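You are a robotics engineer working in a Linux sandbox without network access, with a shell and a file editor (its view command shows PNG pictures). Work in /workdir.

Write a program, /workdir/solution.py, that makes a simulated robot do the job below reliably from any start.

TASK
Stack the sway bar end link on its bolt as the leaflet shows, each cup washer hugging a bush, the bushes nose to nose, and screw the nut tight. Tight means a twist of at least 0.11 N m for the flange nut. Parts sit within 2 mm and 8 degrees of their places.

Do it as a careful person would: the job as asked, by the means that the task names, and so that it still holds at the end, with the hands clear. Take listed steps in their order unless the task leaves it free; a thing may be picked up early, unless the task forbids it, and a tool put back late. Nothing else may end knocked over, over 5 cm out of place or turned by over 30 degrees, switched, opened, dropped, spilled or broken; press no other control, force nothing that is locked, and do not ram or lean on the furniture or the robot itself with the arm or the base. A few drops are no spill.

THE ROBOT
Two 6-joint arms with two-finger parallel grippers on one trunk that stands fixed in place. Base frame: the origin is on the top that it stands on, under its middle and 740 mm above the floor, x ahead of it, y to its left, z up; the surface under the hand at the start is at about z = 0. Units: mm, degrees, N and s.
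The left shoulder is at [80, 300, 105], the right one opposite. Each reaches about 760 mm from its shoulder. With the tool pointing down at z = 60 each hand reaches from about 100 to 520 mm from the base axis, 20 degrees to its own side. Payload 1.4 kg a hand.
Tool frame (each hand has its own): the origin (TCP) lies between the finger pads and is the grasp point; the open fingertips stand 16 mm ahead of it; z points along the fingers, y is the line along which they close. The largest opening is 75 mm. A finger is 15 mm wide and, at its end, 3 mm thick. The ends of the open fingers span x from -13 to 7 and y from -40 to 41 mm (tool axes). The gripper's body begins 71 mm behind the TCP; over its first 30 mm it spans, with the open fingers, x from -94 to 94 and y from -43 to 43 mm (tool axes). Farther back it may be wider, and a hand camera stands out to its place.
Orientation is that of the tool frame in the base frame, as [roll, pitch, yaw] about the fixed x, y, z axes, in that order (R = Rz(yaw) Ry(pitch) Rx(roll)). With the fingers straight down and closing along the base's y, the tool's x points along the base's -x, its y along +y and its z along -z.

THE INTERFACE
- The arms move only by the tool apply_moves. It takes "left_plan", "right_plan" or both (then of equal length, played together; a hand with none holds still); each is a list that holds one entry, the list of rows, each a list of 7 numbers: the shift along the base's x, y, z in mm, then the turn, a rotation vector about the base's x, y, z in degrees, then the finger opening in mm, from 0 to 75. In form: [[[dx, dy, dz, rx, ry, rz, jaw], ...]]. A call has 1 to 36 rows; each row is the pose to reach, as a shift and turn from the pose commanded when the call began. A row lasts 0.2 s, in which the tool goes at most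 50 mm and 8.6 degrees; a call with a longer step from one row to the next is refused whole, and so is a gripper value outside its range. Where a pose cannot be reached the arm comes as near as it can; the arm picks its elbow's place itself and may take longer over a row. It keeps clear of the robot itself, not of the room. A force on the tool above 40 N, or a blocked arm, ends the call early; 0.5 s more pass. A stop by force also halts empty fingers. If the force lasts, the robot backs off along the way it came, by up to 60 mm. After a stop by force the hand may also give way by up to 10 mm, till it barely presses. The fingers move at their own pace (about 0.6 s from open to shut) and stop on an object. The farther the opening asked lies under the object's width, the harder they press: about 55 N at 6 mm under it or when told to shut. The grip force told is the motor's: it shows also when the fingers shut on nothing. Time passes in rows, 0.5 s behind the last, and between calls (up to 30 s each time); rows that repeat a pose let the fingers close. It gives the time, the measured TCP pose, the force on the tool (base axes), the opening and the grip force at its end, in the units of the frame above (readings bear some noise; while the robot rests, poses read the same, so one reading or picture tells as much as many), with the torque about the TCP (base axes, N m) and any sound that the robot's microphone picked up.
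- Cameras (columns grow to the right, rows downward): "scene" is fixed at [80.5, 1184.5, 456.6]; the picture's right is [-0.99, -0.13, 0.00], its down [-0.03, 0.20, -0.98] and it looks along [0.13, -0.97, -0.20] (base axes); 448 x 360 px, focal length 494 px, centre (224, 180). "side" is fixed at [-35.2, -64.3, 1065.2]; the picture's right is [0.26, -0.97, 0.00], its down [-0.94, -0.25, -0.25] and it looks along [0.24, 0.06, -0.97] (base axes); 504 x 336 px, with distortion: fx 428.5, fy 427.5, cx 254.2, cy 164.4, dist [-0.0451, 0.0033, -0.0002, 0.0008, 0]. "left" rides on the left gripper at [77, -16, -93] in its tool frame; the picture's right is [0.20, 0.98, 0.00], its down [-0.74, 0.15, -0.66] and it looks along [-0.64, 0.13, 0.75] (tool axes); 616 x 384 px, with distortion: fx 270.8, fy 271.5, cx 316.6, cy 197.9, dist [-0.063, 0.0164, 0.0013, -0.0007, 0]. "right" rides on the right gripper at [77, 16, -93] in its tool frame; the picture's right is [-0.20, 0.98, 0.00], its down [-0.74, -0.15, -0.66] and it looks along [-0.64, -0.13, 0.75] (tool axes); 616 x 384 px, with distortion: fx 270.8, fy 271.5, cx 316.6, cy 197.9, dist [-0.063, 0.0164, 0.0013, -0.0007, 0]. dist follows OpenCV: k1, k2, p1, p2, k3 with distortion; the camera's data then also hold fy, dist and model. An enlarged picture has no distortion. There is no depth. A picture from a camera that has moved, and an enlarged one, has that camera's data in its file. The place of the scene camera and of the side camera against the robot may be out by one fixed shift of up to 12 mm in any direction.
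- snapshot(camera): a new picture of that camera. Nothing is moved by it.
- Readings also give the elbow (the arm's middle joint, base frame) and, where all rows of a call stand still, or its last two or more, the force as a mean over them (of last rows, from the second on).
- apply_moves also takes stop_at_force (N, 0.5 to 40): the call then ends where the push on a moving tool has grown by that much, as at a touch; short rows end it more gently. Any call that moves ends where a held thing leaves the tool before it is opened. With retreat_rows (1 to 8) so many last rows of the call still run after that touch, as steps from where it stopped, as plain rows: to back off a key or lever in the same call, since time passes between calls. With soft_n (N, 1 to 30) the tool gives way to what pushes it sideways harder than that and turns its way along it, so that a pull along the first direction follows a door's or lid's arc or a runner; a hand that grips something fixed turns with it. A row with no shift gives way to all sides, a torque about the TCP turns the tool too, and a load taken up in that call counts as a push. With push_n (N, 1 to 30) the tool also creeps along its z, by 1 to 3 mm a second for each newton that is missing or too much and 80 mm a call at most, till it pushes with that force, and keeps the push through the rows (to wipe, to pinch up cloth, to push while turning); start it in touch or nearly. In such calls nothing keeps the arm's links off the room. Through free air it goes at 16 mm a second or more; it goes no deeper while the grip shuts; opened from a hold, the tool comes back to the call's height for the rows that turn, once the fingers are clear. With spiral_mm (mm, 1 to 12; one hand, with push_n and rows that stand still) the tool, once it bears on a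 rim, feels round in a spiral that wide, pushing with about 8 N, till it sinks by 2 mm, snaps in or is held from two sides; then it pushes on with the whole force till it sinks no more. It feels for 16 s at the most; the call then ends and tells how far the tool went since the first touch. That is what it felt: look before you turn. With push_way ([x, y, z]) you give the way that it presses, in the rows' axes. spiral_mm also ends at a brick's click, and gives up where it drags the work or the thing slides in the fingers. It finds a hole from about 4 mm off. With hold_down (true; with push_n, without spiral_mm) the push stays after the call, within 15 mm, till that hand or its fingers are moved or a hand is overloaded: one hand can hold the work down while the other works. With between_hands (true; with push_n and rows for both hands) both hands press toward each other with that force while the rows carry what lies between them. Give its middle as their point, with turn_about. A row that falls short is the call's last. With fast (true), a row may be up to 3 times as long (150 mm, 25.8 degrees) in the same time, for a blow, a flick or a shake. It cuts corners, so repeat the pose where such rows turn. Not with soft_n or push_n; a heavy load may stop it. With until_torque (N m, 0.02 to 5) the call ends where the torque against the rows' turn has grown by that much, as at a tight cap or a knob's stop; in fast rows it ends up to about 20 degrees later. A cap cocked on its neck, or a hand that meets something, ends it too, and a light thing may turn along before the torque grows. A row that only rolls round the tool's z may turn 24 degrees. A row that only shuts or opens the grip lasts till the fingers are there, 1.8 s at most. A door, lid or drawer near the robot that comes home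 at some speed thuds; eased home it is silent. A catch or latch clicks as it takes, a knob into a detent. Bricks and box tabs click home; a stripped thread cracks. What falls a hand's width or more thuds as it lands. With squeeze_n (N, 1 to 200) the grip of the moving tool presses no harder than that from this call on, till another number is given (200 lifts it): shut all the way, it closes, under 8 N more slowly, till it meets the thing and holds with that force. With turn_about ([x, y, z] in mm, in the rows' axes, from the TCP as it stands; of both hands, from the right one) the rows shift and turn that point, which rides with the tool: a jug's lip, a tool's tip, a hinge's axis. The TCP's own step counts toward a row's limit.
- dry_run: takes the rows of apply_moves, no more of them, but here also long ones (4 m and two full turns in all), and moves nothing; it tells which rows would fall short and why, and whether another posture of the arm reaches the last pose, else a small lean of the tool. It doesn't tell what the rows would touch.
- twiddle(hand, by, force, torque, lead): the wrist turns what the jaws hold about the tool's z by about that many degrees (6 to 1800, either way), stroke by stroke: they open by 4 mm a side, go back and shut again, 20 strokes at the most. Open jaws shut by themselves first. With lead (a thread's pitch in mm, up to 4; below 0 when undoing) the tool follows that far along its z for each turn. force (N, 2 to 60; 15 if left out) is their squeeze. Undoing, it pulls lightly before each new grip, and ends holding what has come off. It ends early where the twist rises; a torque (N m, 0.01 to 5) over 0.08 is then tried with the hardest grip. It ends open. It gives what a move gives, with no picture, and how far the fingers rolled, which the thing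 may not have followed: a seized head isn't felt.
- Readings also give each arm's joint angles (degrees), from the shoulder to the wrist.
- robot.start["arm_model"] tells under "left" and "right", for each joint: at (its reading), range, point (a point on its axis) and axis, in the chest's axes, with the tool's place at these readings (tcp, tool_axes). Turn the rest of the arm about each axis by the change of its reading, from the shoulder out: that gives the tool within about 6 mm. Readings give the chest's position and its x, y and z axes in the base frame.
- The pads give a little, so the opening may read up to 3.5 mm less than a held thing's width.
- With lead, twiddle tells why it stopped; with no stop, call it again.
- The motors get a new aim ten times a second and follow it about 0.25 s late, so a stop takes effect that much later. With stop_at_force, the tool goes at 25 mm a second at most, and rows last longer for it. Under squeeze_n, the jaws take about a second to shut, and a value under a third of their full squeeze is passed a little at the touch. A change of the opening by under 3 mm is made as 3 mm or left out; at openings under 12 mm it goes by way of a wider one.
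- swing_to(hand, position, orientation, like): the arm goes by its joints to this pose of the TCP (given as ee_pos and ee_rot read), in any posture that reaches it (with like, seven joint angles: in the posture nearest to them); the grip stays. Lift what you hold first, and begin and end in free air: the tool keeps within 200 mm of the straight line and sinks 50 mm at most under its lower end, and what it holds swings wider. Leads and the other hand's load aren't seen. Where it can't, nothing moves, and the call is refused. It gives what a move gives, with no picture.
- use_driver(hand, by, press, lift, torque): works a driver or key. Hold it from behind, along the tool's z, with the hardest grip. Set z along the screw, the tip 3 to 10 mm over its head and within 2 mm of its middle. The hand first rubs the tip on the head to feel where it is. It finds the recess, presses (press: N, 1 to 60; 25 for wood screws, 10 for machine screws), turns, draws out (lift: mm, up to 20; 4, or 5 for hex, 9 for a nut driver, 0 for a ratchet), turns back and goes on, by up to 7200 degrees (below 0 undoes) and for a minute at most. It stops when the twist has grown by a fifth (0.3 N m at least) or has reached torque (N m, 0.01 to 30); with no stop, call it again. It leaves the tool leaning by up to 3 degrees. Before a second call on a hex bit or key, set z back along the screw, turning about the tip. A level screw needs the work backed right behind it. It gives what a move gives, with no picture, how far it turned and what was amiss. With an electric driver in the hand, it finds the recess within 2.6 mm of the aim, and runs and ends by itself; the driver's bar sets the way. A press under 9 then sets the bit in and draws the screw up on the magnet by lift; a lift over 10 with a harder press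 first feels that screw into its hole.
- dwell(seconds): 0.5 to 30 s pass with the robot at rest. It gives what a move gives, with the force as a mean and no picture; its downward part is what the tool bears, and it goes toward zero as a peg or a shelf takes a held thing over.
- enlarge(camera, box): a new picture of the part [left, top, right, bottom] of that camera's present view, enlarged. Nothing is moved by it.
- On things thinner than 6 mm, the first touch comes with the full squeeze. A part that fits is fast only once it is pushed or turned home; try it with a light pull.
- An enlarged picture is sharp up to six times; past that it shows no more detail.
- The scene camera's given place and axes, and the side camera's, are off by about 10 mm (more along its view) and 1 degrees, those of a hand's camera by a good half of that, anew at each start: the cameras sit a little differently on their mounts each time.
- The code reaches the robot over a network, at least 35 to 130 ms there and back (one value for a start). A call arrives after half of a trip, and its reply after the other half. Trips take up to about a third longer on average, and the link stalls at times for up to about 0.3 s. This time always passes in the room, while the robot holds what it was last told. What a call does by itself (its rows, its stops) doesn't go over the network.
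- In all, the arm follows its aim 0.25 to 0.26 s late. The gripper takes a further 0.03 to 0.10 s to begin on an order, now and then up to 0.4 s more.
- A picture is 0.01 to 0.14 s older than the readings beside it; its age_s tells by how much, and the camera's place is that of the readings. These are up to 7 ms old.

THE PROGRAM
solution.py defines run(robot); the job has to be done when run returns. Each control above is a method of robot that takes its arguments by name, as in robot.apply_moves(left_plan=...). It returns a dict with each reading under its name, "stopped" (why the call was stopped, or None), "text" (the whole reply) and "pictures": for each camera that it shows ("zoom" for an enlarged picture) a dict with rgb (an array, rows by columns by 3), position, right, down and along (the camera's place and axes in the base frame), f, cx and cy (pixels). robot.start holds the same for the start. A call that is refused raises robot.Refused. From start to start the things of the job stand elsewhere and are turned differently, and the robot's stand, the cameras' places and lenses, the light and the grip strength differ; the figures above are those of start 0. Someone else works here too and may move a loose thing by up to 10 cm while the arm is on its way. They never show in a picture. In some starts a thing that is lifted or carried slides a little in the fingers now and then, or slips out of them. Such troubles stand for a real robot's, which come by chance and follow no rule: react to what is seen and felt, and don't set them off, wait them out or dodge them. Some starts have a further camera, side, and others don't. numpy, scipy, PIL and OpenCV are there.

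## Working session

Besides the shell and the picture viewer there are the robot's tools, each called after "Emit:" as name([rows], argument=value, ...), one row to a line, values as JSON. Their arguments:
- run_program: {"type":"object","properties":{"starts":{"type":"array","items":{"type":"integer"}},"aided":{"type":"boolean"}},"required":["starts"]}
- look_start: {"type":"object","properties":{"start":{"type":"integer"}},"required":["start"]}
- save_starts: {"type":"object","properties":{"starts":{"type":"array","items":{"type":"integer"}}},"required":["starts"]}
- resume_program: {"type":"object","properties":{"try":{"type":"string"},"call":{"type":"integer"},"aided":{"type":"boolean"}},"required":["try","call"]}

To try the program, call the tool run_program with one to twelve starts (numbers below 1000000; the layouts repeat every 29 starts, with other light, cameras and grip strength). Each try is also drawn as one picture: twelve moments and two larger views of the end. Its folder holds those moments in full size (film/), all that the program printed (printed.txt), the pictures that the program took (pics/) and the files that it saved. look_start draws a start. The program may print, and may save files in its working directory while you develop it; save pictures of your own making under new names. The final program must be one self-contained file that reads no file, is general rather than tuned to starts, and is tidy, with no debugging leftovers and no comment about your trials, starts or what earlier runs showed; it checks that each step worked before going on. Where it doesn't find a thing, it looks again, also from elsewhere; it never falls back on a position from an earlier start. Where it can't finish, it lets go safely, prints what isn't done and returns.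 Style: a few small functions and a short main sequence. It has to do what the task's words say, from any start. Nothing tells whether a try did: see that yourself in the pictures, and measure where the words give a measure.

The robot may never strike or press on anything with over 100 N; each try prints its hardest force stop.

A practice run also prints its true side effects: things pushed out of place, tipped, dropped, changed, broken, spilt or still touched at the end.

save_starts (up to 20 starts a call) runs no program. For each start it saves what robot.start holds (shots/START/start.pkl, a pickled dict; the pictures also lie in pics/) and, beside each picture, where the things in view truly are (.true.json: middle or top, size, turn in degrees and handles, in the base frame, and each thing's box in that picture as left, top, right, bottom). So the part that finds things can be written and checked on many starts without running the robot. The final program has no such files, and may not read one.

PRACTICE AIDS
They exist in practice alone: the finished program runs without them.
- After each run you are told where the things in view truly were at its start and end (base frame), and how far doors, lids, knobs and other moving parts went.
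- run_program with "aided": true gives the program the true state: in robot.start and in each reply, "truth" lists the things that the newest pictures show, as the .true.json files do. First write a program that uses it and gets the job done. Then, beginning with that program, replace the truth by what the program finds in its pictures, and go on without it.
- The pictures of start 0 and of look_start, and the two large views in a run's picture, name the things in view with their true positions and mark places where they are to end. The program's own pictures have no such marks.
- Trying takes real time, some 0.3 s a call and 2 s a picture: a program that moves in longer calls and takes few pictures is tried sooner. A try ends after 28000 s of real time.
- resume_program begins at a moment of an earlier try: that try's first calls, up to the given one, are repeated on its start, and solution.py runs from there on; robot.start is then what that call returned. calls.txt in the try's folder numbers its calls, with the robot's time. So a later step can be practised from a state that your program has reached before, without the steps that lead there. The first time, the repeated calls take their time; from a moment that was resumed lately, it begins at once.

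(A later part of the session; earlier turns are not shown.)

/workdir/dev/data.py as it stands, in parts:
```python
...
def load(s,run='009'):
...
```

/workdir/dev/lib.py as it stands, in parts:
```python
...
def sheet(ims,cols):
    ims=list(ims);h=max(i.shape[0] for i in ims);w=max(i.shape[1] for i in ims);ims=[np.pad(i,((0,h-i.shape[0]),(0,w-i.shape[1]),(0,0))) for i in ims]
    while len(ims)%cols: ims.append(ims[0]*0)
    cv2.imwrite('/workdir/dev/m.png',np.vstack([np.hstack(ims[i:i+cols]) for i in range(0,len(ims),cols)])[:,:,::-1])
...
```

```bash
cd /workdir; cat src/g_job.py src/dbg_head.py src/x_exp.py dev/lib.py dev/surv.py dev/sk.py
```

```text
# ---------------------------------------------------------------- the job

# The leaflet's order from the bolt's head up: each part's kind, and whether its cup or nose points up (1) or down (-1).
ORDER = [('washer', 1), ('blue bush', 1), ('blue bush', -1), ('washer', -1), ('tube', 1),
         ('washer', 1), ('yellow bush', 1), ('yellow bush', -1), ('washer', -1), ('nut', 1)]
# For each shape: the width between the fingers, and where they hold it: the height on the part, the point of the hand.
HOLDS = {WASHER: (33.3, 2.7, [-1, 0, 9]), BUSH: (28, 2.5, [-1, 0, 9]), TUBE: (16, 10, [-1.5, 0, 7]), NUT: (17, 3.7, [0, 0, 12])}
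DOWN = np.diag([-1., 1, -1])
HOVER = 7.


def leaning(yaw, lean):
    """The tool's turns for fingers that point down but for a lean toward the yaw."""
    yaw, lean = np.broadcast_arrays(yaw, lean)
    return turn(yaw[..., None] * UP) @ turn(lean[..., None] * [0, -1, 0]) @ DOWN


def ease(arm, q, reached):
    """A cost for postures, which grows near the joints' stops and with a folded elbow."""
    return np.where(reached, np.maximum(0, 12 - arm.chain.slack(q)) / 12 + np.maximum(0, q[..., 2] - 130) / 10, np.inf)


def at_bolt(bench, arm, leans, rise):
    """For each lean of the hand on an upright part: a cost, and the best yaw to bring it to the bolt with."""
    toward = bench.tip - arm.chain.points[0]
    aside = np.arange(-75, 76, 15.)[:, None]
    yaws = np.degrees(np.arctan2(toward[1], toward[0])) + aside
    R = leaning(yaws, leans)
    cost = np.abs(aside) / 60 + np.abs(leans - 28) / 20
    for height in (rise + 35, rise + HOVER, -20):
        q, reached = arm.chain.solve(bench.tip + height * UP - R @ [0, 0, 9], R)
        gaps = bench.gap(arm, q, 45, skip=[bench.bolt] + bench.stack)
        cost = cost + ease(arm, q, reached & (gaps > 8)) / 2
    return cost.min(0), yaws[cost.argmin(0), 0]


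class Grasp:
    """A way for an arm to hold a part: the tool's pose in the part's axes, and the opening to come with."""

    def __init__(self, arm, part, way, p, R, jaw):
        self.arm, self.part, self.way, self.p, self.R, self.jaw = arm, part, way, p, R, jaw

    def pose(self, back=0):
        R = self.part.R @ self.R
        return self.part.centre + self.part.R @ self.p - back * R[:, 2], R


def grasps(bench, arm, part, way, leans, lean_costs):
    """The best ways to pick a part up whose axis, times way, is to point up. Each comes with its cost and lean."""
    width, height, point = HOLDS[part.shape]
    spins = np.arange(0, 360, 60. if part.shape is NUT else 10) + 30
    k, spin = [grid.ravel() for grid in np.meshgrid(np.flatnonzero(np.isfinite(lean_costs)), spins)]
    R = np.diag([1, way, way]) @ leaning(spin, leans[k])
    p = height * UP * (way if part.shape is TUBE else 1) - R @ point
    downward = (part.R @ R)[:, 2, 2] < -.5
    k, p, R = k[downward], p[downward], R[downward]
    if not len(k):
        return []
    at, turned = part.centre + p @ part.R.T, part.R @ R
    cost, found = lean_costs[k], []
    qs, reached = arm.chain.solve(np.array([at, at - 15 * turned[..., 2], at - 40 * turned[..., 2], at + 40 * UP]), turned)
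    cost = cost + ease(arm, qs, reached).mean(0)
    good = np.flatnonzero(np.isfinite(cost))
    for jaw, tight in ((width + 14, 0), (width + 7, .7)):
        gaps = bench.gap(arm, qs[:, good], jaw, skip=[part, TABLE]).min(0)
        balls, radii = arm.balls(qs[0, good], jaw)
        floor = (balls[..., 2] - radii).min(1) - min(0, part.centre[2] - part.shape.depth(part.R))
        for i, gap, low in zip(good, gaps, floor):
            if gap > -2 and low > 0:
                found.append((cost[i] + tight + max(0, 10 - gap) ** 2 / 40 + max(0, 3 - low) / 3,
                              Grasp(arm, part, way, p[i], R[i], jaw), k[i]))
    return found


def plan(bench, kind, way):
    """The best grasp on a part of this kind that also lets the hand bring it over the bolt, and the yaw there."""
    leans, found, shape = np.arange(-20, 111, 5.), [], KINDS[kind]
    for arm in bench.arms:
        costs, yaws = at_bolt(bench, arm, leans, shape.half + HOLDS[shape][1] * way)
        for part in bench.parts:
            if part.kind == kind:
                for its_way in (1, -1) if shape is TUBE else (way,):
                    found += [(cost - part.share, grasp, yaws[k]) for cost, grasp, k in grasps(bench, arm, part, its_way, leans, costs)]
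    refused = []
    for cost, grasp, yaw in sorted(found, key=first):
        arm = grasp.arm
        q = arm.chain.solve(*grasp.pose())[0]
        if len(refused) < 25 and all(np.abs(q - bad).max() > 8 for bad in refused):
            before = arm.chain.solve(*grasp.pose(40), q)[0]
            if arm.reaches(np.vstack([np.linspace(arm.goal, HOME, 8), np.linspace(HOME, before, 12), np.linspace(before, q, 4)])):
                note('plan', kind, way, arm.side, cost, grasp.part.centre, q, grasp.jaw, yaw, angle(-grasp.R[:, 2] * grasp.way, UP))  # D
                return grasp, yaw
            refused.append(q)
    raise Trouble(f'no way to take the {kind}')


def upright(grasp, yaw):
    """The turn that the grasped part has over the bolt."""
    R = np.diag([1, grasp.way, grasp.way])
    y = R @ grasp.R[:, 1]
    return turn((yaw + 90 - np.degrees(np.arctan2(y[1], y[0]))) * UP) @ R


def stand_by(bench, arm, postures, over):
    """Bring the other arm out of the way of these postures, to where it sees the bolt's tip from the side."""
    helper, along = arm.other, unit((bench.tip - arm.eye(over)[0])[:2])

    def cost(q, thorough):
        across = np.abs(unit((bench.tip - helper.eye(q)[0])[:, :2]) @ along)
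        return bench.sight(helper, q, bench.tip, (5, 20), thorough) + 6 * np.maximum(0, across - .3)

    q, value = bench.choose(helper, cost, postures)
    note('stand by', q, value)  # D
    if np.abs(q - helper.goal).max() > 0:
        bench.travel(helper, q)


def hidden_by(arm):
    """Close-set balls that fill the arm's fingers."""
    (p, R), rows = arm.pose, []
    for z in np.arange(14.5, -40, -2.5):
        radius, low, high = [np.interp(-z, [-14.5, -6, 4, 15, 29, 48], values) for values in (
            (1.5, 2.7, 4, 5.5, 7, 11), (-4, -10, -18, -28, -43, -86), (4.5, 3.5, 2, 1, -1, -5))]
        rows += [(x, side * (arm.width / 2 + radius), z, radius + 1.2) for x in np.linspace(low, high, 6) for side in (-1, 1)]
    rows = np.array(rows)
    return p + rows[:, :3] @ R.T, rows[:, 3]


def pick(bench, grasp):
    """Look at the part from close by, grip it and lift it."""
    arm, part = grasp.arm, grasp.part
    arm.grip(grasp.jaw)
    bench.travel(arm, arm.chain.solve(*grasp.pose(40))[0])
    view = arm.picture(part.centre, 110)
    _, centre, R = slide(view, part.shape, part.centre, part.R, 10)
    _, share, centre, R = refine(view, part.shape, centre, R, hidden=hidden_by(arm))
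    keep('before', view, Part(part.kind, centre, R, share), was=part.centre)  # D
    if share < .42:
        raise Trouble(f'the {part.kind} is not where it was')
    part.centre, part.R = centre, R if part.shape is NUT else swing(part.R[:, 2], R[:, 2]) @ part.R
    arm.settle(*grasp.pose(22))
    arm.line(*grasp.pose())
    note('at', arm.pose[0] - grasp.pose()[0], arm.reply[arm.side + '_ft_force'])  # D
    arm.grip(0)
    note('gripped', arm.width, arm.reply[arm.side + '_grasp_force'], arm.pose[0] - grasp.pose()[0], arm.reply[arm.side + '_ft_force'])  # D
    p, R = arm.pose
    arm.held = Part(part.kind, (part.centre - p) @ R * [1, 0, 1], R.T @ part.R)
    bench.parts.remove(part)
    p, R = grasp.pose()
    arm.line(p + 40 * UP, R, 8)
    note('lifted', arm.width)  # D


def in_hand(arm, view=None):
    """The held part as the view shows it, in the base frame."""
    (p, R), held = arm.pose, arm.held
    centre, R = p + R @ held.centre, R @ held.R
    view = view or arm.picture(centre, 100)
    _, centre, R = slide(view, held.shape, centre, R, 4)
    _, share, centre, R = refine(view, held.shape, centre, R, hidden=hidden_by(arm))
    keep('held', view, Part(held.kind, centre, R, share), tool=arm.pose, width=arm.width)  # D
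    return Part(held.kind, centre, R, share)


def stack(bench, kind, way):
    grasp, yaw = plan(bench, kind, way)
    arm, shape = grasp.arm, KINDS[kind]
    R = upright(grasp, yaw)
    over = arm.chain.solve(bench.tip + (shape.half + 35) * UP + R @ grasp.p, R @ grasp.R)[0]
    low = arm.chain.solve(bench.tip - 50 * UP, R @ grasp.R, over)[0]
    taking = arm.chain.solve(*grasp.pose(20))[0]
    stand_by(bench, arm, [low, *np.linspace(over, taking, 4), (arm.goal + taking) / 2], over)
    pick(bench, grasp)
    bench.travel(arm, over)
    seen, (p, turned) = in_hand(arm), arm.pose
    note('in hand', (seen.centre - p) @ turned, arm.held.centre, angle(seen.R[:, 2], turned @ arm.held.R[:, 2]))  # D
    arm.held = held = Part(kind, (seen.centre - p) @ turned, turned.T @ seen.R)
    R = arm.chain.pose(over)[1]
    R = swing(R @ held.R[:, 2] * grasp.way, UP) @ R
    p = bench.tip + (shape.half + HOVER + 3) * UP - R @ held.centre
    arm.line(p, R, 6)
    arm.settle(p, R)
    for camera in (arm, arm.other):
        view = camera.picture(bench.tip + 5 * UP, 130)
        in_hand(arm, view)
        keep('bolt', view, None, tip=bench.tip)  # D
    arm.line(p + 20 * UP, R, 6)
    return arm, grasp
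import pickle as _pk, time as _tm
np.set_printoptions(precision=2, suppress=True, linewidth=220)
_OUT = [None]
_CALLS = []
def note(*a):
    if _OUT[0] is None: _OUT[0] = open('log.txt', 'w')
    print(f'[{len(_CALLS)} {_tm.process_time():.0f}]', *[round(float(x), 2) if isinstance(x, (float, np.floating)) else x for x in a], file=_OUT[0], flush=True)
class Recorder:
    def __init__(s, robot):
        s.robot, s.start, s.Refused = robot, robot.start, robot.Refused
        _pk.dump(robot.start, open('start.pkl', 'wb')); s.f = open('calls.pkl', 'wb')
    def __getattr__(s, name):
        def call(**kw):
            r = getattr(s.robot, name)(**kw)
            slim = dict(r, pictures={k: {a: b for a, b in p.items() if a != 'rgb'} for k, p in r.get('pictures', {}).items()})
            _CALLS.append(name); _pk.dump((name, kw, slim), s.f); s.f.flush()
            return r
        return call


_KEPT = [None]
def keep(tag, view, part, **more):
    if _KEPT[0] is None: _KEPT[0] = open('kept.pkl', 'wb')
    if part is not None: note(tag, part.kind, part.centre, part.R[:, 2], part.share)
    elif tag != 'bolt': note(tag, None)
    _pk.dump(dict(more, tag=tag, call=len(_CALLS), side=view.arm.side, png=cv2.imencode('.png', view.rgb)[1], K=view.K, eye=view.eye, R=view.R, tint=view.arm.tint, part=part and (part.kind, part.centre, part.R, part.share)), _KEPT[0]); _KEPT[0].flush()
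def run(robot):
    robot = Recorder(robot); bench = Bench(robot); bench.survey()
    for kind, way in [ORDER[i] for i in (0, 1, 3, 4, 7, 9)]:
      try:
        arm, grasp = stack(bench, kind, way)
        bench.travel(arm, arm.chain.solve(grasp.pose()[0] + 40 * UP, grasp.pose()[1])[0]); arm.held = None
        arm.settle(grasp.pose()[0] + 22 * UP, grasp.pose()[1]); arm.line(grasp.pose()[0] + UP, grasp.pose()[1]); arm.grip(grasp.jaw); arm.line(*grasp.pose(40), 8); bench.parts.append(grasp.part)
      except Trouble as e:
        note('TROUBLE', e)
        if any(a.held for a in bench.arms): break
import glob,pickle,os,sys
os.environ['OMP_NUM_THREADS']='1'
def source(*names):
    return ''.join(open(f).read() for f in sorted(glob.glob('/workdir/src/[a-w]_*.py')))
exec(compile(source(),'src','exec'))
cv2.setNumThreads(1)
np.set_printoptions(precision=2,suppress=True,linewidth=220)
def note(*a): print(*[round(float(x),2) if isinstance(x,(float,np.floating)) else x for x in a])
def sheet(ims,cols):
    ims=list(ims);h=max(i.shape[0] for i in ims);w=max(i.shape[1] for i in ims);ims=[np.pad(i,((0,h-i.shape[0]),(0,w-i.shape[1]),(0,0))) for i in ims]
    while len(ims)%cols: ims.append(ims[0]*0)
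    cv2.imwrite('/workdir/dev/m.png',np.vstack([np.hstack(ims[i:i+cols]) for i in range(0,len(ims),cols)])[:,:,::-1])
def draw(v,items,k=1):
    im=cv2.resize(v.rgb,None,fx=k,fy=k,interpolation=cv2.INTER_CUBIC)
    for S,c,R in items:
        for u in S.outline(v,c,R)[1]: cv2.circle(im,tuple(np.round(((u+.5)*k-.5)*16).astype(int)),12,(255,0,0),-1,cv2.LINE_AA,4)
    return im
def crop(v,S,c,R,n=300,mm=55,text=''):
    k=n/mm/v.scale(c);u=(v.project(c)*k).astype(int);im=np.pad(draw(v,[(S,c,R)] if S else [],k),((n,n),(n,n),(0,0)));u=np.clip(u,0,v.size*k).astype(int)+n//2;im=im[u[1]:u[1]+n,u[0]:u[0]+n].copy()
    cv2.putText(im,text,(2,12),0,.45,(0,255,0));return im
def load_calls(d):
    out=[];f=open(d+'/calls.pkl','rb')
    try:
        while 1: out.append(pickle.load(f))
    except EOFError: pass
    return out
def picture_of(d,i,calls):
    (k,p),=calls[i][2]['pictures'].items();f=glob.glob(f'{d}/pics/{i+2:03d}_{k}.png') or glob.glob(f'{d}/pics/{i+1:03d}_{k}.png')
    return dict(p,rgb=cv2.imread(f[0])[:,:,::-1].copy())
class Replay:
    class Refused(Exception): pass
    def __init__(s,d):
        s.d=d;s.start=pickle.load(open(d+'/start.pkl','rb'));s.calls=load_calls(d);s.i=0
        s.files=[f for f in sorted(glob.glob(d+'/pics/*.png'),key=lambda f:int(os.path.basename(f).split('_')[0])) if not os.path.basename(f).startswith('000')];s.k=0
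    def __getattr__(s,name):
        def call(**kw):
            n,k,r=s.calls[s.i];s.i+=1
            if n!=name: raise StopIteration(f'replay {s.i}: {n} != {name}')
            if r['pictures']:
                r=dict(r,pictures={a:dict(p,rgb=cv2.imread(s.files[s.k])[:,:,::-1].copy()) for a,p in r['pictures'].items()});s.k+=1
            return r
        return call
def kept(run,*tags):
    out=[]
    for d in sorted(glob.glob(f'/workdir/runs/{run}')):
        if not os.path.exists(d+'/kept.pkl'): continue
        f=open(d+'/kept.pkl','rb')
        while 1:
            try: k=pickle.load(f)
            except EOFError: break
            if tags and k['tag'] not in tags: continue
            k['run']=os.path.basename(d);k['s']=int(d.split('start')[1].split('_')[0]);out.append(k)
    return out
def view_of(k):
    K=k['K'];v=View(dict(f=K[0,0],fy=K[1,1],cx=K[0,2]+.5,cy=K[1,2]+.5,rgb=cv2.imdecode(k['png'],1),position=k['eye'],right=k['R'][:,0],down=k['R'][:,1],along=k['R'][:,2]));v.colours-=k['tint'];return v
def show(k,n=250,mm=70):
    v=view_of(k);p=k['part'];t=f"{k['s']}:{k['call']} {k['tag']}"
    return crop(v,KINDS[p[0]],p[1],p[2],n,mm,t+f' {p[0][:4]} {p[3]:.2f}') if p else crop(v,None,k.get('spot',k.get('tip')),0,n,mm,t)
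from lib import *
SURVEY = [[30, -15, 85, 75, 80, 90], [20, -20, 100, 70, 75, 110], [15, 0, 90, 65, 45, 110], [-15, -25, 100, 82, 75, 110], [50, -20, 90, 70, 115, 35], [40, -15, 110, 25, 135, -50], [5, -25, 100, 80, 120, -65], [10, -30, 105, 80, 135, -100], [20, -10, 95, 70, 135, -110], [60, -20, 95, 80, 115, -110], [10, 25, 35, 65, 50, -110], [0, -20, 110, 30, 40, -90], [-15, -25, 105, 60, 65, -25], [25, -25, 90, 80, 70, -25]]
RUNS=(0,1,2,7,9,12,14,15,20,22,25,28)
import json
def truth(s):
    th={}
    for f in glob.glob(f'/workdir/shots/{s%29}/pics/*.true.json'):
        for t in json.load(open(f))['things']: th[(t['name'],tuple(t['centre']))]=t
    return list(th.values())
def surveyed(s):
    robot=Replay(f'/workdir/runs/010_start{s}');arms=[Arm(robot,x) for x in ('left','right')];views=[]
    while len(views)<28:
        n,k,r=robot.calls[robot.i]
        if n=='snapshot':
            a=arms[k['camera']=='right'];v=a.picture();v.arm=a;views.append(v)
        else:
            r=getattr(robot,n)()
            for a in arms:a.read(r)
    return robot,arms,views
if __name__=='__main__':
    ims=[]
    for s in (0,2,7):
        robot,arms,views=surveyed(s)
        for a in arms:
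            W=[v for v in views if v.arm is a];m=np.median([v.rgb for v in W],0).astype(np.uint8)
            ims.append(cv2.resize(m[120:384,60:560],None,fx=1.6,fy=1.6,interpolation=cv2.INTER_CUBIC))
    sheet(ims,2)
def calibrated(s):
    robot,arms,views=surveyed(s);e,P=pickle.load(open(f'/tmp/cal{s}.pkl','rb'))
    for a,x in zip(arms,e):a.correct(x)
    for v in views: v.eye,v.R=v.arm.eye(v.motors+v.arm.sag(v.motors))
    for a in arms: balance(a,[v for v in views if v.arm is a])
    return robot,arms,views,P
from lib import *
K=kept(sys.argv[1],*sys.argv[2].split(','));calls=[int(x) for x in sys.argv[3:]]
K=[k for k in K if not calls or k['call'] in calls]
sheet([show(k,220) for k in K[:56]],8)
```

View /workdir/start0/pics/000_side.png

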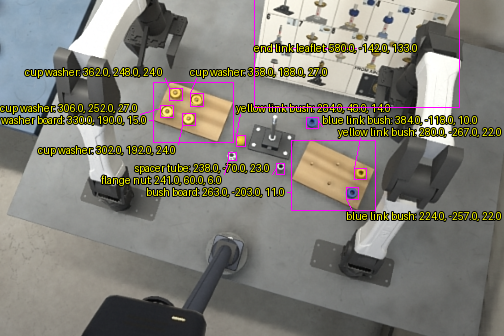

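```bash
cd /workdir; ls pics | head; ls runs/012_start3 runs/012_start3/pics | head -80; ls runs/006_start0/pics | head -50; cat runs/012_start3/log.txt | head -150
```

```text
runs/012_start3:
calls.pkl
calls.txt
film
film.png
kept.pkl
log.txt
pics
printed.txt
solution.py
start.pkl

runs/012_start3/pics:
000_left.json
000_left.png
000_right.json
000_right.png
000_scene.json
000_scene.png
000_side.json
000_side.png
008_left.json
008_left.png
010_left.json
010_left.png
013_left.json
013_left.png
015_left.json
015_left.png
018_left.json
018_left.png
020_left.json
020_left.png
023_left.json
023_left.png
025_left.json
025_left.png
028_left.json
028_left.png
030_left.json
030_left.png
033_left.json
033_left.png
035_left.json
035_left.png
038_left.json
038_left.png
040_left.json
040_left.png
044_right.json
044_right.png
047_right.json
047_right.png
049_right.json
049_right.png
052_right.json
052_right.png
055_right.json
055_right.png
057_right.json
057_right.png
060_right.json
060_right.png
062_right.json
062_right.png
065_right.json
065_right.png
067_right.json
067_right.png
070_right.json
070_right.png
072_right.json
072_right.png
075_right.json
075_right.png
077_right.json
077_right.png
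083_zoom.json
083_zoom.png
084_zoom.json
000_left.json
000_left.png
000_right.json
000_right.png
000_scene.json
000_scene.png
000_side.json
000_side.png
008_left.json
008_left.png
009_zoom.json
009_zoom.png
012_left.json
012_left.png
013_zoom.json
013_zoom.png
017_left.json
017_left.png
018_zoom.json
018_zoom.png
021_left.json
021_left.png
022_zoom.json
022_zoom.png
026_left.json
026_left.png
027_zoom.json
027_zoom.png
030_left.json
030_left.png
031_zoom.json
031_zoom.png
035_left.json
035_left.png
036_zoom.json
036_zoom.png
042_right.json
042_right.png
043_zoom.json
043_zoom.png
046_right.json
046_right.png
047_zoom.json
047_zoom.png
051_right.json
051_right.png
052_zoom.json
052_zoom.png
055_right.json
055_right.png
[62 9] calibrated 6739 0.16 [ 0.17  0.01  0.11 -0.78  0.07 -0.54  0.49  0.16  0.4  -0.05 -0.07 -0.01] 
 [[ 0.53  0.84  0.59 -0.04  2.25  1.36  0.   -0.41  0.06 -0.57 -1.57  0.28 -2.18 -2.39  0.57 -0.12  0.06 -0.31 -4.01  1.52  2.23 -0.2  -0.51 -0.01]
 [ 0.4   1.39 -0.42  1.85  0.88  3.57  0.   -0.17 -0.27 -0.23 -0.99 -0.32 -6.18 -5.27  8.14  0.24 -0.05  0.22  3.97 -1.52 -2.22  0.11 -0.7   0.01]]
[62 16] map [300. -28. 188.] [array([300., -28.,   0.]), array([196.,  74.,   0.]), array([ 298., -200.,    0.])] 8 43
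[62 16] look [ 338. -252.   20.] right 0.68
[63 16] travel right [  0.23  -8.47 109.78  65.47  79.05  -7.11] 0 39.14 43.33
[65 16] find yellow bush [ 337.01 -253.21   18.74] [-0.03 -0.01 -1.  ] 0.83
[65 16] look [ 324. -372.   20.] right 0.08
[66 17] find yellow bush [ 323.54 -379.17    7.09] [ 0.02 -0.    1.  ] 0.81
[66 17] look [192. 142.  20.] left 0.72
[67 17] travel left [ 16.42  -6.2  114.65  73.37  80.68 -12.64] 0 43.39 47.94
[69 17] find washer [192.72 142.26  27.82] [0.01 0.   1.  ] 0.85
[69 18] look [222.  62.  20.] left 0.56
[70 18] find washer [219.47  65.06  26.79] [0.01 0.   1.  ] 0.69
[70 18] look [172.  86.  20.] left 0.28
[71 18] find washer [168.59  88.18  24.64] [-0.01  0.   -1.  ] 0.73
[71 19] look [246. 116.  20.] left 0.57
[72 19] travel left [ 17.67  -4.37 113.48  66.26  81.3   -5.55] 0 47.94 48.09
[74 19] find washer [243.97 119.42  23.65] [-0.01  0.   -1.  ] 0.75
[74 19] look [386. -44.  20.] right 0.73
[75 19] travel right [17.45 13.75 95.28 54.84 58.01 -6.41] 0 43.33 42.15
[77 19] find blue bush [387.81 -48.78   6.62] [0.02 0.01 1.  ] 0.76
[77 19] look [ 284. -264.   20.] right 0.68
[78 20] travel right [ 17.79  -0.91 107.43  70.74  63.89  -1.51] 0 42.15 43.82
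[80 20] find blue bush [ 282.22 -265.47   18.74] [-0.03  0.01 -1.  ] 0.81
[80 20] look [368. 350.   8.] left 0.6
[81 20] travel left [ 10.72   3.13 110.73  57.77  81.26 -12.22] 0 48.09 48.12
[83 21] find nut [366.55 350.23   3.03] [0. 0. 1.] 0.71
[83 21] look [372.  10.  18.] left 0.7
[84 21] travel left [28.4  14.19 93.83 50.31 74.42 -4.34] 0 48.12 46.54
[86 22] find tube [366.65   8.25  19.57] [0.   0.02 1.  ] 0.71
[88 22] plan washer 1 right -0.75 [192.72 142.26  27.82] [ 78.69  34.74  77.49  52.28 115.08  59.55] 47.3 49.2 30.0
[88 23] stand by [ -1.45 -20.07  95.79  79.45  58.98 -10.69] 1.89
[89 23] travel left [ -1.45 -20.07  95.79  79.45  58.98 -10.69] 0 46.54 45.11
[92 23] travel right [ 81.01  32.29  73.32  60.01 115.56  62.07] 1 43.82 30.14
[95 23] before washer [192.41 140.61  26.28] [ 0.01 -0.    1.  ] 0.81
[97 23] at [0.79 0.92 3.48] [0.0, -0.8, 0.9]
[98 23] gripped 33.1 56.6 [0.97 1.11 0.9 ] [-1.9, -1.7, 0.7]
[99 23] lifted 33.1
[100 23] travel right [48.31  4.1  75.86 67.77 88.49 -3.76] 1 34.51 20.14
[103 23] held washer [301.92 -24.43 224.26] [ 0.05 -0.03  1.  ] 0.77
[103 23] in hand [ 2.05  0.61 11.32] [ 1.9  -0.   11.52] 3.8
[106 23] held washer [300.06 -27.33 201.51] [ 0. -0.  1.] 0.74
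[107 23] held washer [301.34 -26.81 201.2 ] [ 0.   -0.01  1.  ] 0.66
[109 23] travel right [ 78.56  33.31  70.99  60.06 114.87  59.45] 1 16.08 34.51
[116 24] plan blue bush 1 right -0.66 [387.81 -48.78   6.62] [ 37.74  17.03 111.18  20.98  90.11  -0.84] 42 49.2 30.0
[116 24] stand by [ -1.45 -20.07  95.79  79.45  58.98 -10.69] 1.04
[117 24] TROUBLE no free way for the right arm
[118 25] plan washer -1 right 1.38 [168.59  88.18  24.64] [ 79.07  30.24  85.36  62.3  112.88  87.56] 47.3 49.2 25.0
[118 25] stand by [ -1.45 -20.07  95.79  79.45  58.98 -10.69] 1.02
[120 25] travel right [ 81.36  29.4   78.24  71.25 112.83  90.06] 0 28.18 26.28
[122 25] before washer [168.58  85.71  23.09] [-0.01  0.   -1.  ] 0.77
[124 25] at [-0.89  0.96  1.86] [-1.1, 0.6, -0.1]
[125 25] gripped 32.3 57.0 [-0.58  0.84  0.87] [0.6, 0.4, 2.7]
[126 25] lifted 32.3
[127 25] travel right [48.33  9.12 69.76 73.85 88.52 -3.8 ] 1 32.6 20.21
[130 25] held washer [302.7  -23.63 222.57] [-0.03  0.03 -1.  ] 0.82
[130 25] in hand [-1.99  0.31  7.72] [-2.45 -0.    7.65] 3.06
[133 25] held washer [301.36 -27.68 202.31] [ 0.  0. -1.] 0.77
[134 25] held washer [301.97 -26.68 202.38] [ 0.    0.01 -1.  ] 0.74
[136 26] travel right [ 78.85  28.41  79.31  70.19 112.67  87.32] 1 16.08 32.78
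[143 26] plan tube 1 right -0.56 [366.65   8.25  19.57] [ 40.4   24.87  94.54  38.58  67.07 -49.21] 30 49.2 30.0
[143 26] stand by [ -1.45 -20.07  95.79  79.45  58.98 -10.69] 1.04
[144 27] TROUBLE no free way for the right arm
[144 27] TROUBLE no way to take the yellow bush
[145 28] plan nut 1 left -0.61 [366.55 350.23   3.03] [ -2.5    1.73 129.24  26.99 109.55  41.85] 31 -53.47 30.0
[145 28] stand by [ 84.52 -24.74 104.21  84.   142.78  61.04] 1.36
[146 28] travel right [ 84.52 -24.74 104.21  84.   142.78  61.04] 1 23.4 39.25
[150 28] travel left [  0.7   -4.16 126.29  37.07 110.65  45.1 ] 0 45.11 31.31
[152 28] before nut [367.36 352.39   1.84] [ 0.01 -0.01  1.  ] 0.77
[154 28] at [-1.49 -0.83 -0.39] [0.1, -0.2, 0.6]
[155 28] gripped 16.1 57.5 [-0.55 -0.75 -0.33] [0.0, -0.8, 3.3]
[156 28] lifted 16.1
[157 28] travel left [52.66 16.57 59.56 72.95 87.37 -1.44] 0 29.51 28.67
[159 28] held nut [306.97 -28.25 229.64] [-0.03  0.01  1.  ] 0.72
[159 28] in hand [-1.53  0.14 18.5 ] [ 0.97  0.   15.38] 1.92
[162 28] held nut [301.02 -28.4  201.61] [ 0.   -0.01  1.  ] 0.7
[163 28] held nut [298.7  -25.51 202.91] [0.03 0.01 1.  ] 0.71
[165 28] travel left [ -2.56  -1.46 122.88  36.76 110.09  41.95] 1 23.38 28.07
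```

```bash
cd /workdir; python - <<'E'
import cv2,glob,numpy as np
fs=sorted(glob.glob('runs/006_start0/pics/*_zoom.png'))[:16]
ims=[cv2.resize(cv2.imread(f),(400,250)) for f in fs]
while len(ims)%4: ims.append(ims[0]*0)
cv2.imwrite('dev/m.png',np.vstack([np.hstack(ims[i:i+4]) for i in range(0,len(ims),4)]))
print(fs)
E
```

```text
['runs/006_start0/pics/009_zoom.png', 'runs/006_start0/pics/013_zoom.png', 'runs/006_start0/pics/018_zoom.png', 'runs/006_start0/pics/022_zoom.png', 'runs/006_start0/pics/027_zoom.png', 'runs/006_start0/pics/031_zoom.png', 'runs/006_start0/pics/036_zoom.png', 'runs/006_start0/pics/043_zoom.png', 'runs/006_start0/pics/047_zoom.png', 'runs/006_start0/pics/052_zoom.png', 'runs/006_start0/pics/056_zoom.png', 'runs/006_start0/pics/061_zoom.png', 'runs/006_start0/pics/065_zoom.png', 'runs/006_start0/pics/104_zoom.png', 'runs/006_start0/pics/107_zoom.png', 'runs/006_start0/pics/142_zoom.png']
```

View /workdir/dev/m.png

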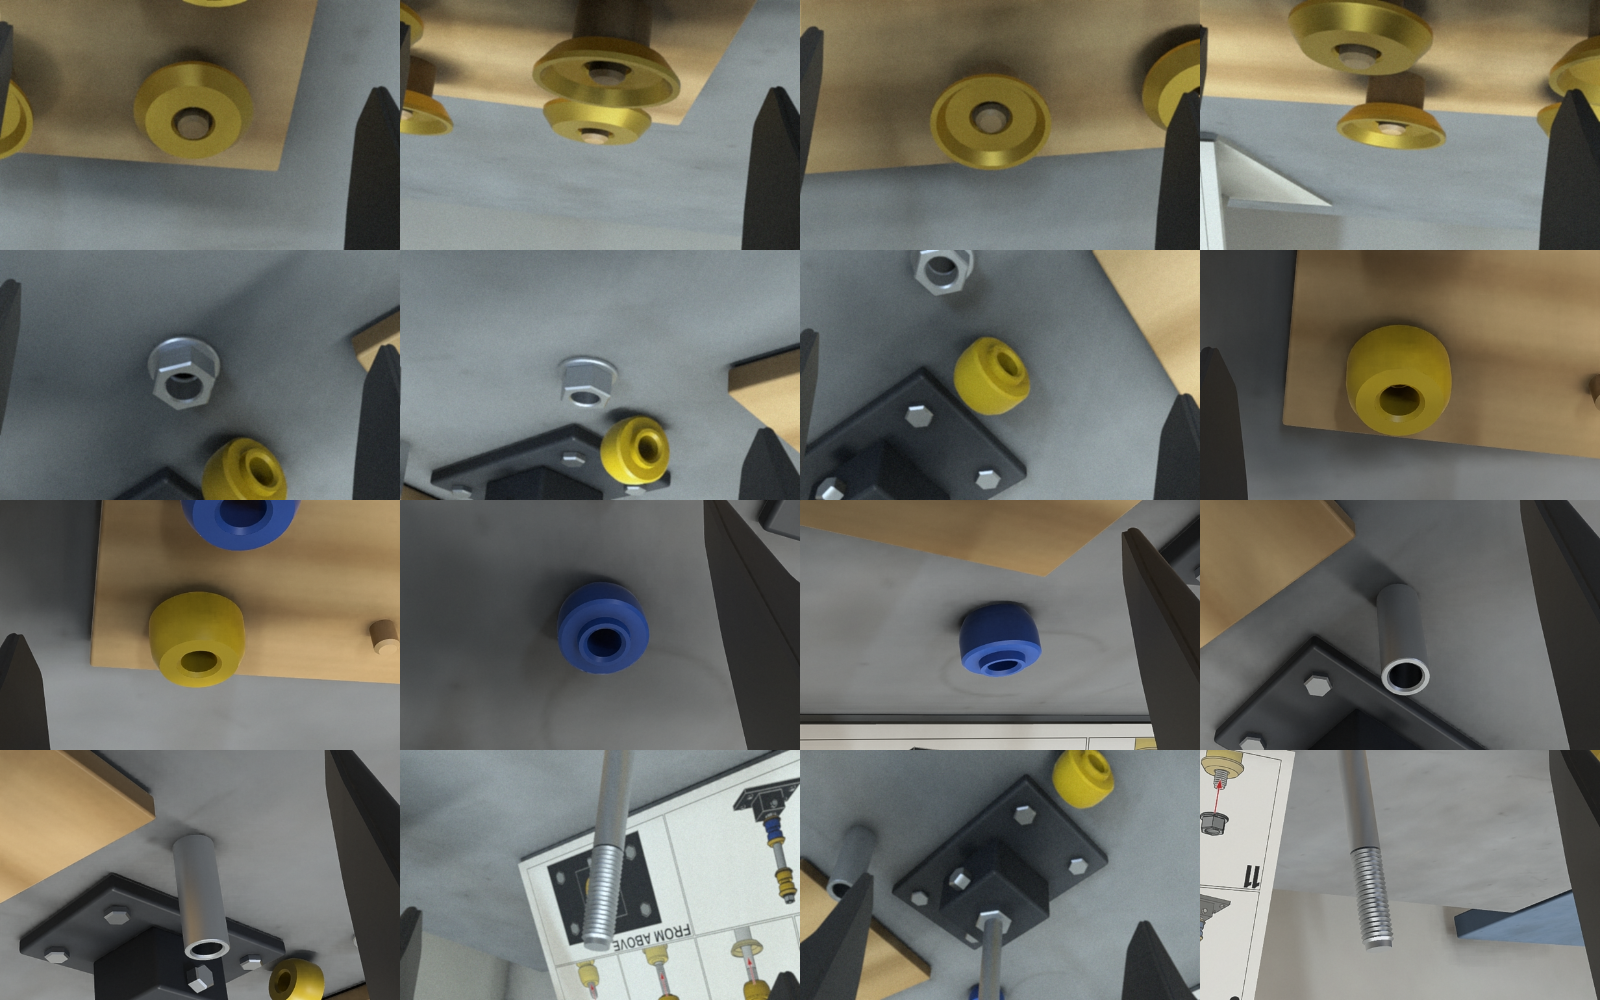

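```bash
cd /workdir; ls runs/006_start0/pics/*_zoom.png | tail -n +17; ls runs/008_start0/pics/*zoom.png | head -30; python - <<'E'
import cv2,glob,numpy as np
fs=sorted(glob.glob('runs/010_start0/pics/*_right.png'))[:16]
ims=[cv2.resize(cv2.imread(f),(400,250))[::-1,::-1] for f in fs]
while len(ims)%4: ims.append(ims[0]*0)
cv2.imwrite('dev/m.png',np.vstack([np.hstack(ims[i:i+4]) for i in range(0,len(ims),4)]))
print(fs)
E
```

```text
runs/006_start0/pics/145_zoom.png
['runs/010_start0/pics/000_right.png', 'runs/010_start0/pics/043_right.png', 'runs/010_start0/pics/045_right.png', 'runs/010_start0/pics/047_right.png', 'runs/010_start0/pics/050_right.png', 'runs/010_start0/pics/052_right.png', 'runs/010_start0/pics/055_right.png', 'runs/010_start0/pics/057_right.png', 'runs/010_start0/pics/060_right.png', 'runs/010_start0/pics/062_right.png', 'runs/010_start0/pics/064_right.png', 'runs/010_start0/pics/067_right.png', 'runs/010_start0/pics/069_right.png', 'runs/010_start0/pics/072_right.png', 'runs/010_start0/pics/074_right.png']ls: cannot access 'runs/008_start0/pics/*zoom.png': No such file or directory
```

View /workdir/dev/m.png

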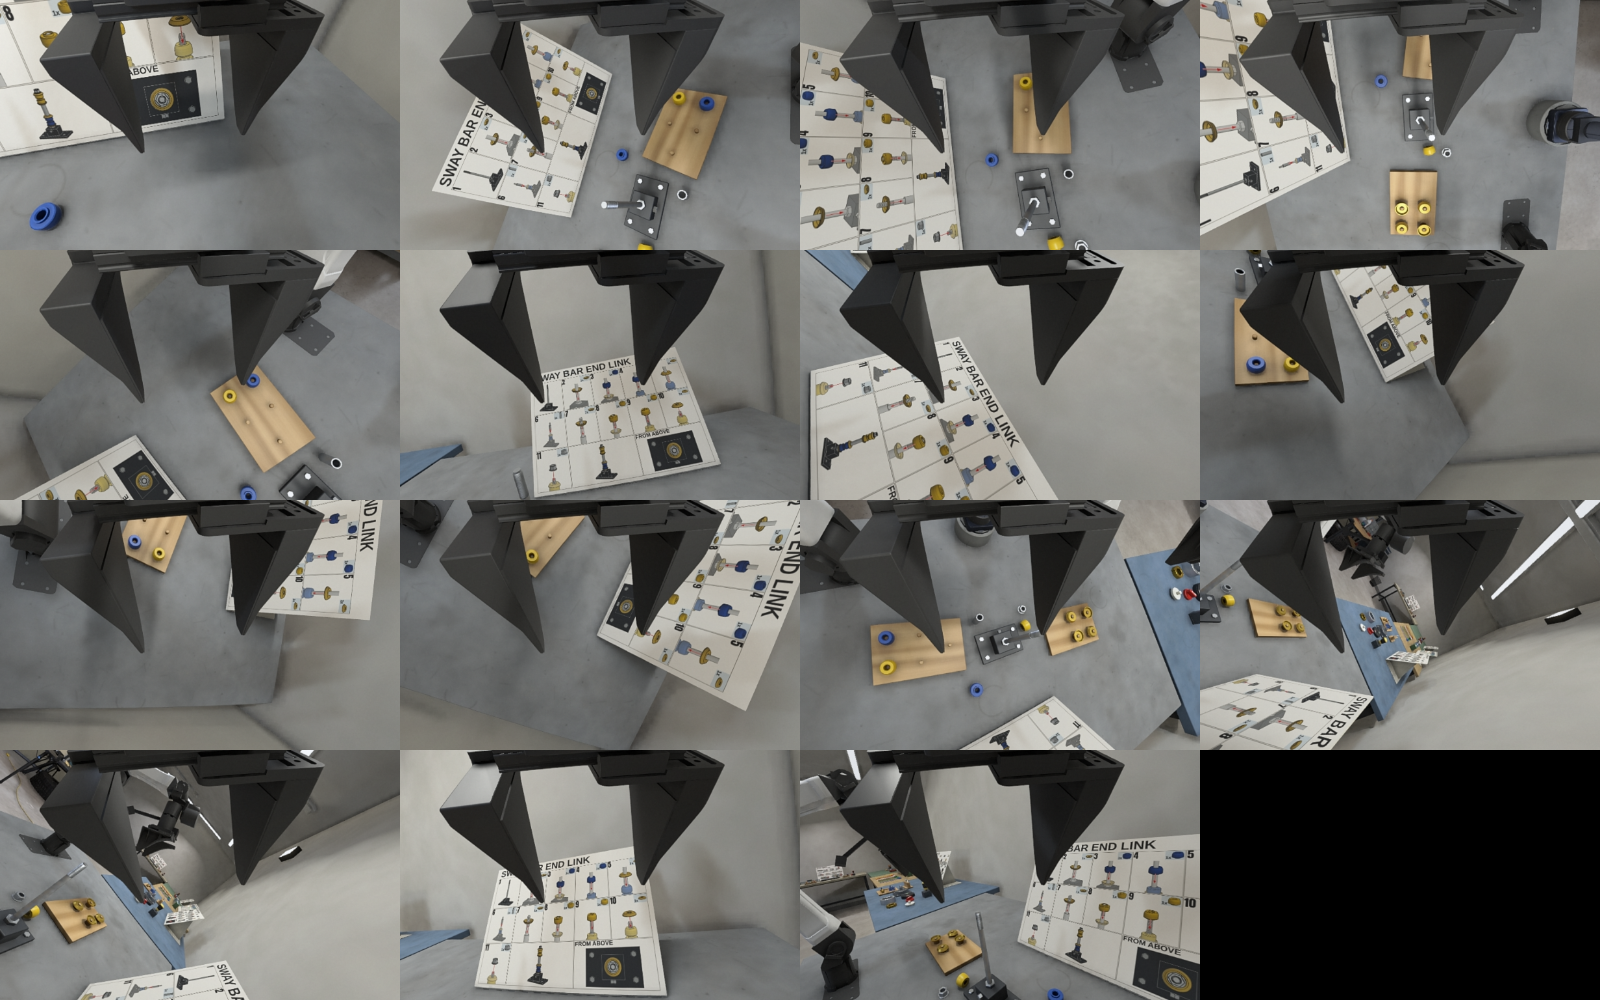

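```bash
cd /workdir; ls shots; ls shots/3/pics; python - <<'E'
import json
print(json.dumps(json.load(open('shots/3/pics/000_side.true.json'))['things'][:20])[:2500])
E
cat > dev/leaf.py <<'E'
from lib import *
import json
ims=[]
for s in range(29):
    best=None
    for cam in ('side','left','right','scene'):
        f=f'/workdir/shots/{s}/pics/000_{cam}.true.json'
        if not os.path.exists(f): continue
        for t in json.load(open(f))['things']:
            if 'leaflet' in t['name']:
                b=np.array(t['box']).astype(int);im=cv2.imread(f.replace('.true.json','.png'))[:,:,::-1]
                c=im[max(b[1],0):b[3],max(b[0],0):b[2]]
                if cam in('side','scene'):
                    if best is None or cam=='side': best=c
    ims.append(cv2.resize(best,(320,200),interpolation=cv2.INTER_CUBIC) if best is not None and best.size else np.zeros((200,320,3),np.uint8))
sheet(ims,5)
E
cd dev; python leaf.py
```

```text
0
1
10
1002
1007
11
12
13
14
15
16
17
18
19
2
20
21
22
23
24
25
26
27
28
29
3
31
4
5
58
6
60
7
8
9
000_left.json
000_left.png
000_left.true.json
000_right.json
000_right.png
000_right.true.json
000_scene.json
000_scene.png
000_scene.true.json
000_side.json
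000_side.png
000_side.true.json
[{"name": "cup washer", "centre": [200.0, 139.0, 27.0], "size": [34.0, 33.0, 6.0], "yaw": -114.0, "tilt": 0, "foot_top_z": [24.0, 30.0], "box": [193, 235, 207, 250]}, {"name": "blue link bush", "centre": [393.0, -49.0, 10.0], "size": [29.0, 27.0, 19.0], "yaw": -165.0, "tilt": 0, "foot_top_z": [0.0, 19.0], "box": [183, 138, 194, 149]}, {"name": "blue link bush", "centre": [287.0, -267.0, 22.0], "size": [29.0, 27.0, 19.0], "yaw": -77.0, "tilt": 180, "foot_top_z": [12.0, 31.0], "box": [264, 100, 275, 110]}, {"name": "cup washer", "centre": [175.0, 84.0, 24.0], "size": [34.0, 33.0, 6.0], "yaw": -114.0, "tilt": 180, "foot_top_z": [21.0, 27.0], "box": [216, 224, 229, 238]}, {"name": "spacer tube", "centre": [373.0, 5.0, 23.0], "size": [16.0, 16.0, 45.0], "yaw": -18.0, "tilt": 0, "foot_top_z": [0.0, 45.0], "box": [176, 156, 185, 168]}, {"name": "cup washer", "centre": [226.0, 61.0, 27.0], "size": [34.0, 33.0, 6.0], "yaw": -114.0, "tilt": 0, "foot_top_z": [24.0, 30.0], "box": [205, 205, 218, 217]}, {"name": "yellow link bush", "centre": [327.0, -381.0, 10.0], "size": [29.0, 27.0, 19.0], "yaw": -126.0, "tilt": 0, "foot_top_z": [0.0, 19.0], "box": [276, 66, 287, 76]}, {"name": "yellow link bush", "centre": [341.0, -254.0, 22.0], "size": [29.0, 27.0, 19.0], "yaw": -77.0, "tilt": 180, "foot_top_z": [12.0, 31.0], "box": [246, 92, 256, 103]}, {"name": "cup washer", "centre": [251.0, 116.0, 24.0], "size": [34.0, 33.0, 6.0], "yaw": -114.0, "tilt": 180, "foot_top_z": [21.0, 27.0], "box": [183, 216, 197, 230]}, {"name": "flange nut", "centre": [375.0, 349.0, 6.0], "size": [23.0, 23.0, 12.0], "yaw": -11.0, "tilt": 0, "foot_top_z": [0.0, 12.0]}, {"name": "bush board", "centre": [301.0, -202.0, 11.0], "size": [180.0, 116.0, 21.0], "yaw": -77.0, "tilt": 0, "foot_top_z":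 [0.0, 21.0], "box": [217, 87, 283, 158]}, {"name": "end link leaflet", "centre": [571.0, -64.0, 133.0], "size": [420.0, 193.0, 265.0], "yaw": -87.0, "tilt": 0, "foot_top_z": [0.0, 265.0], "box": [32, -12, 215, 183]}, {"name": "washer board", "centre": [201.0, 72.0, 15.0], "size": [180.0, 116.0, 29.0], "yaw": -114.0, "tilt": 0, "foot_top_z": [0.0, 29.0], "box": [175, 186, 260, 261]}]
```

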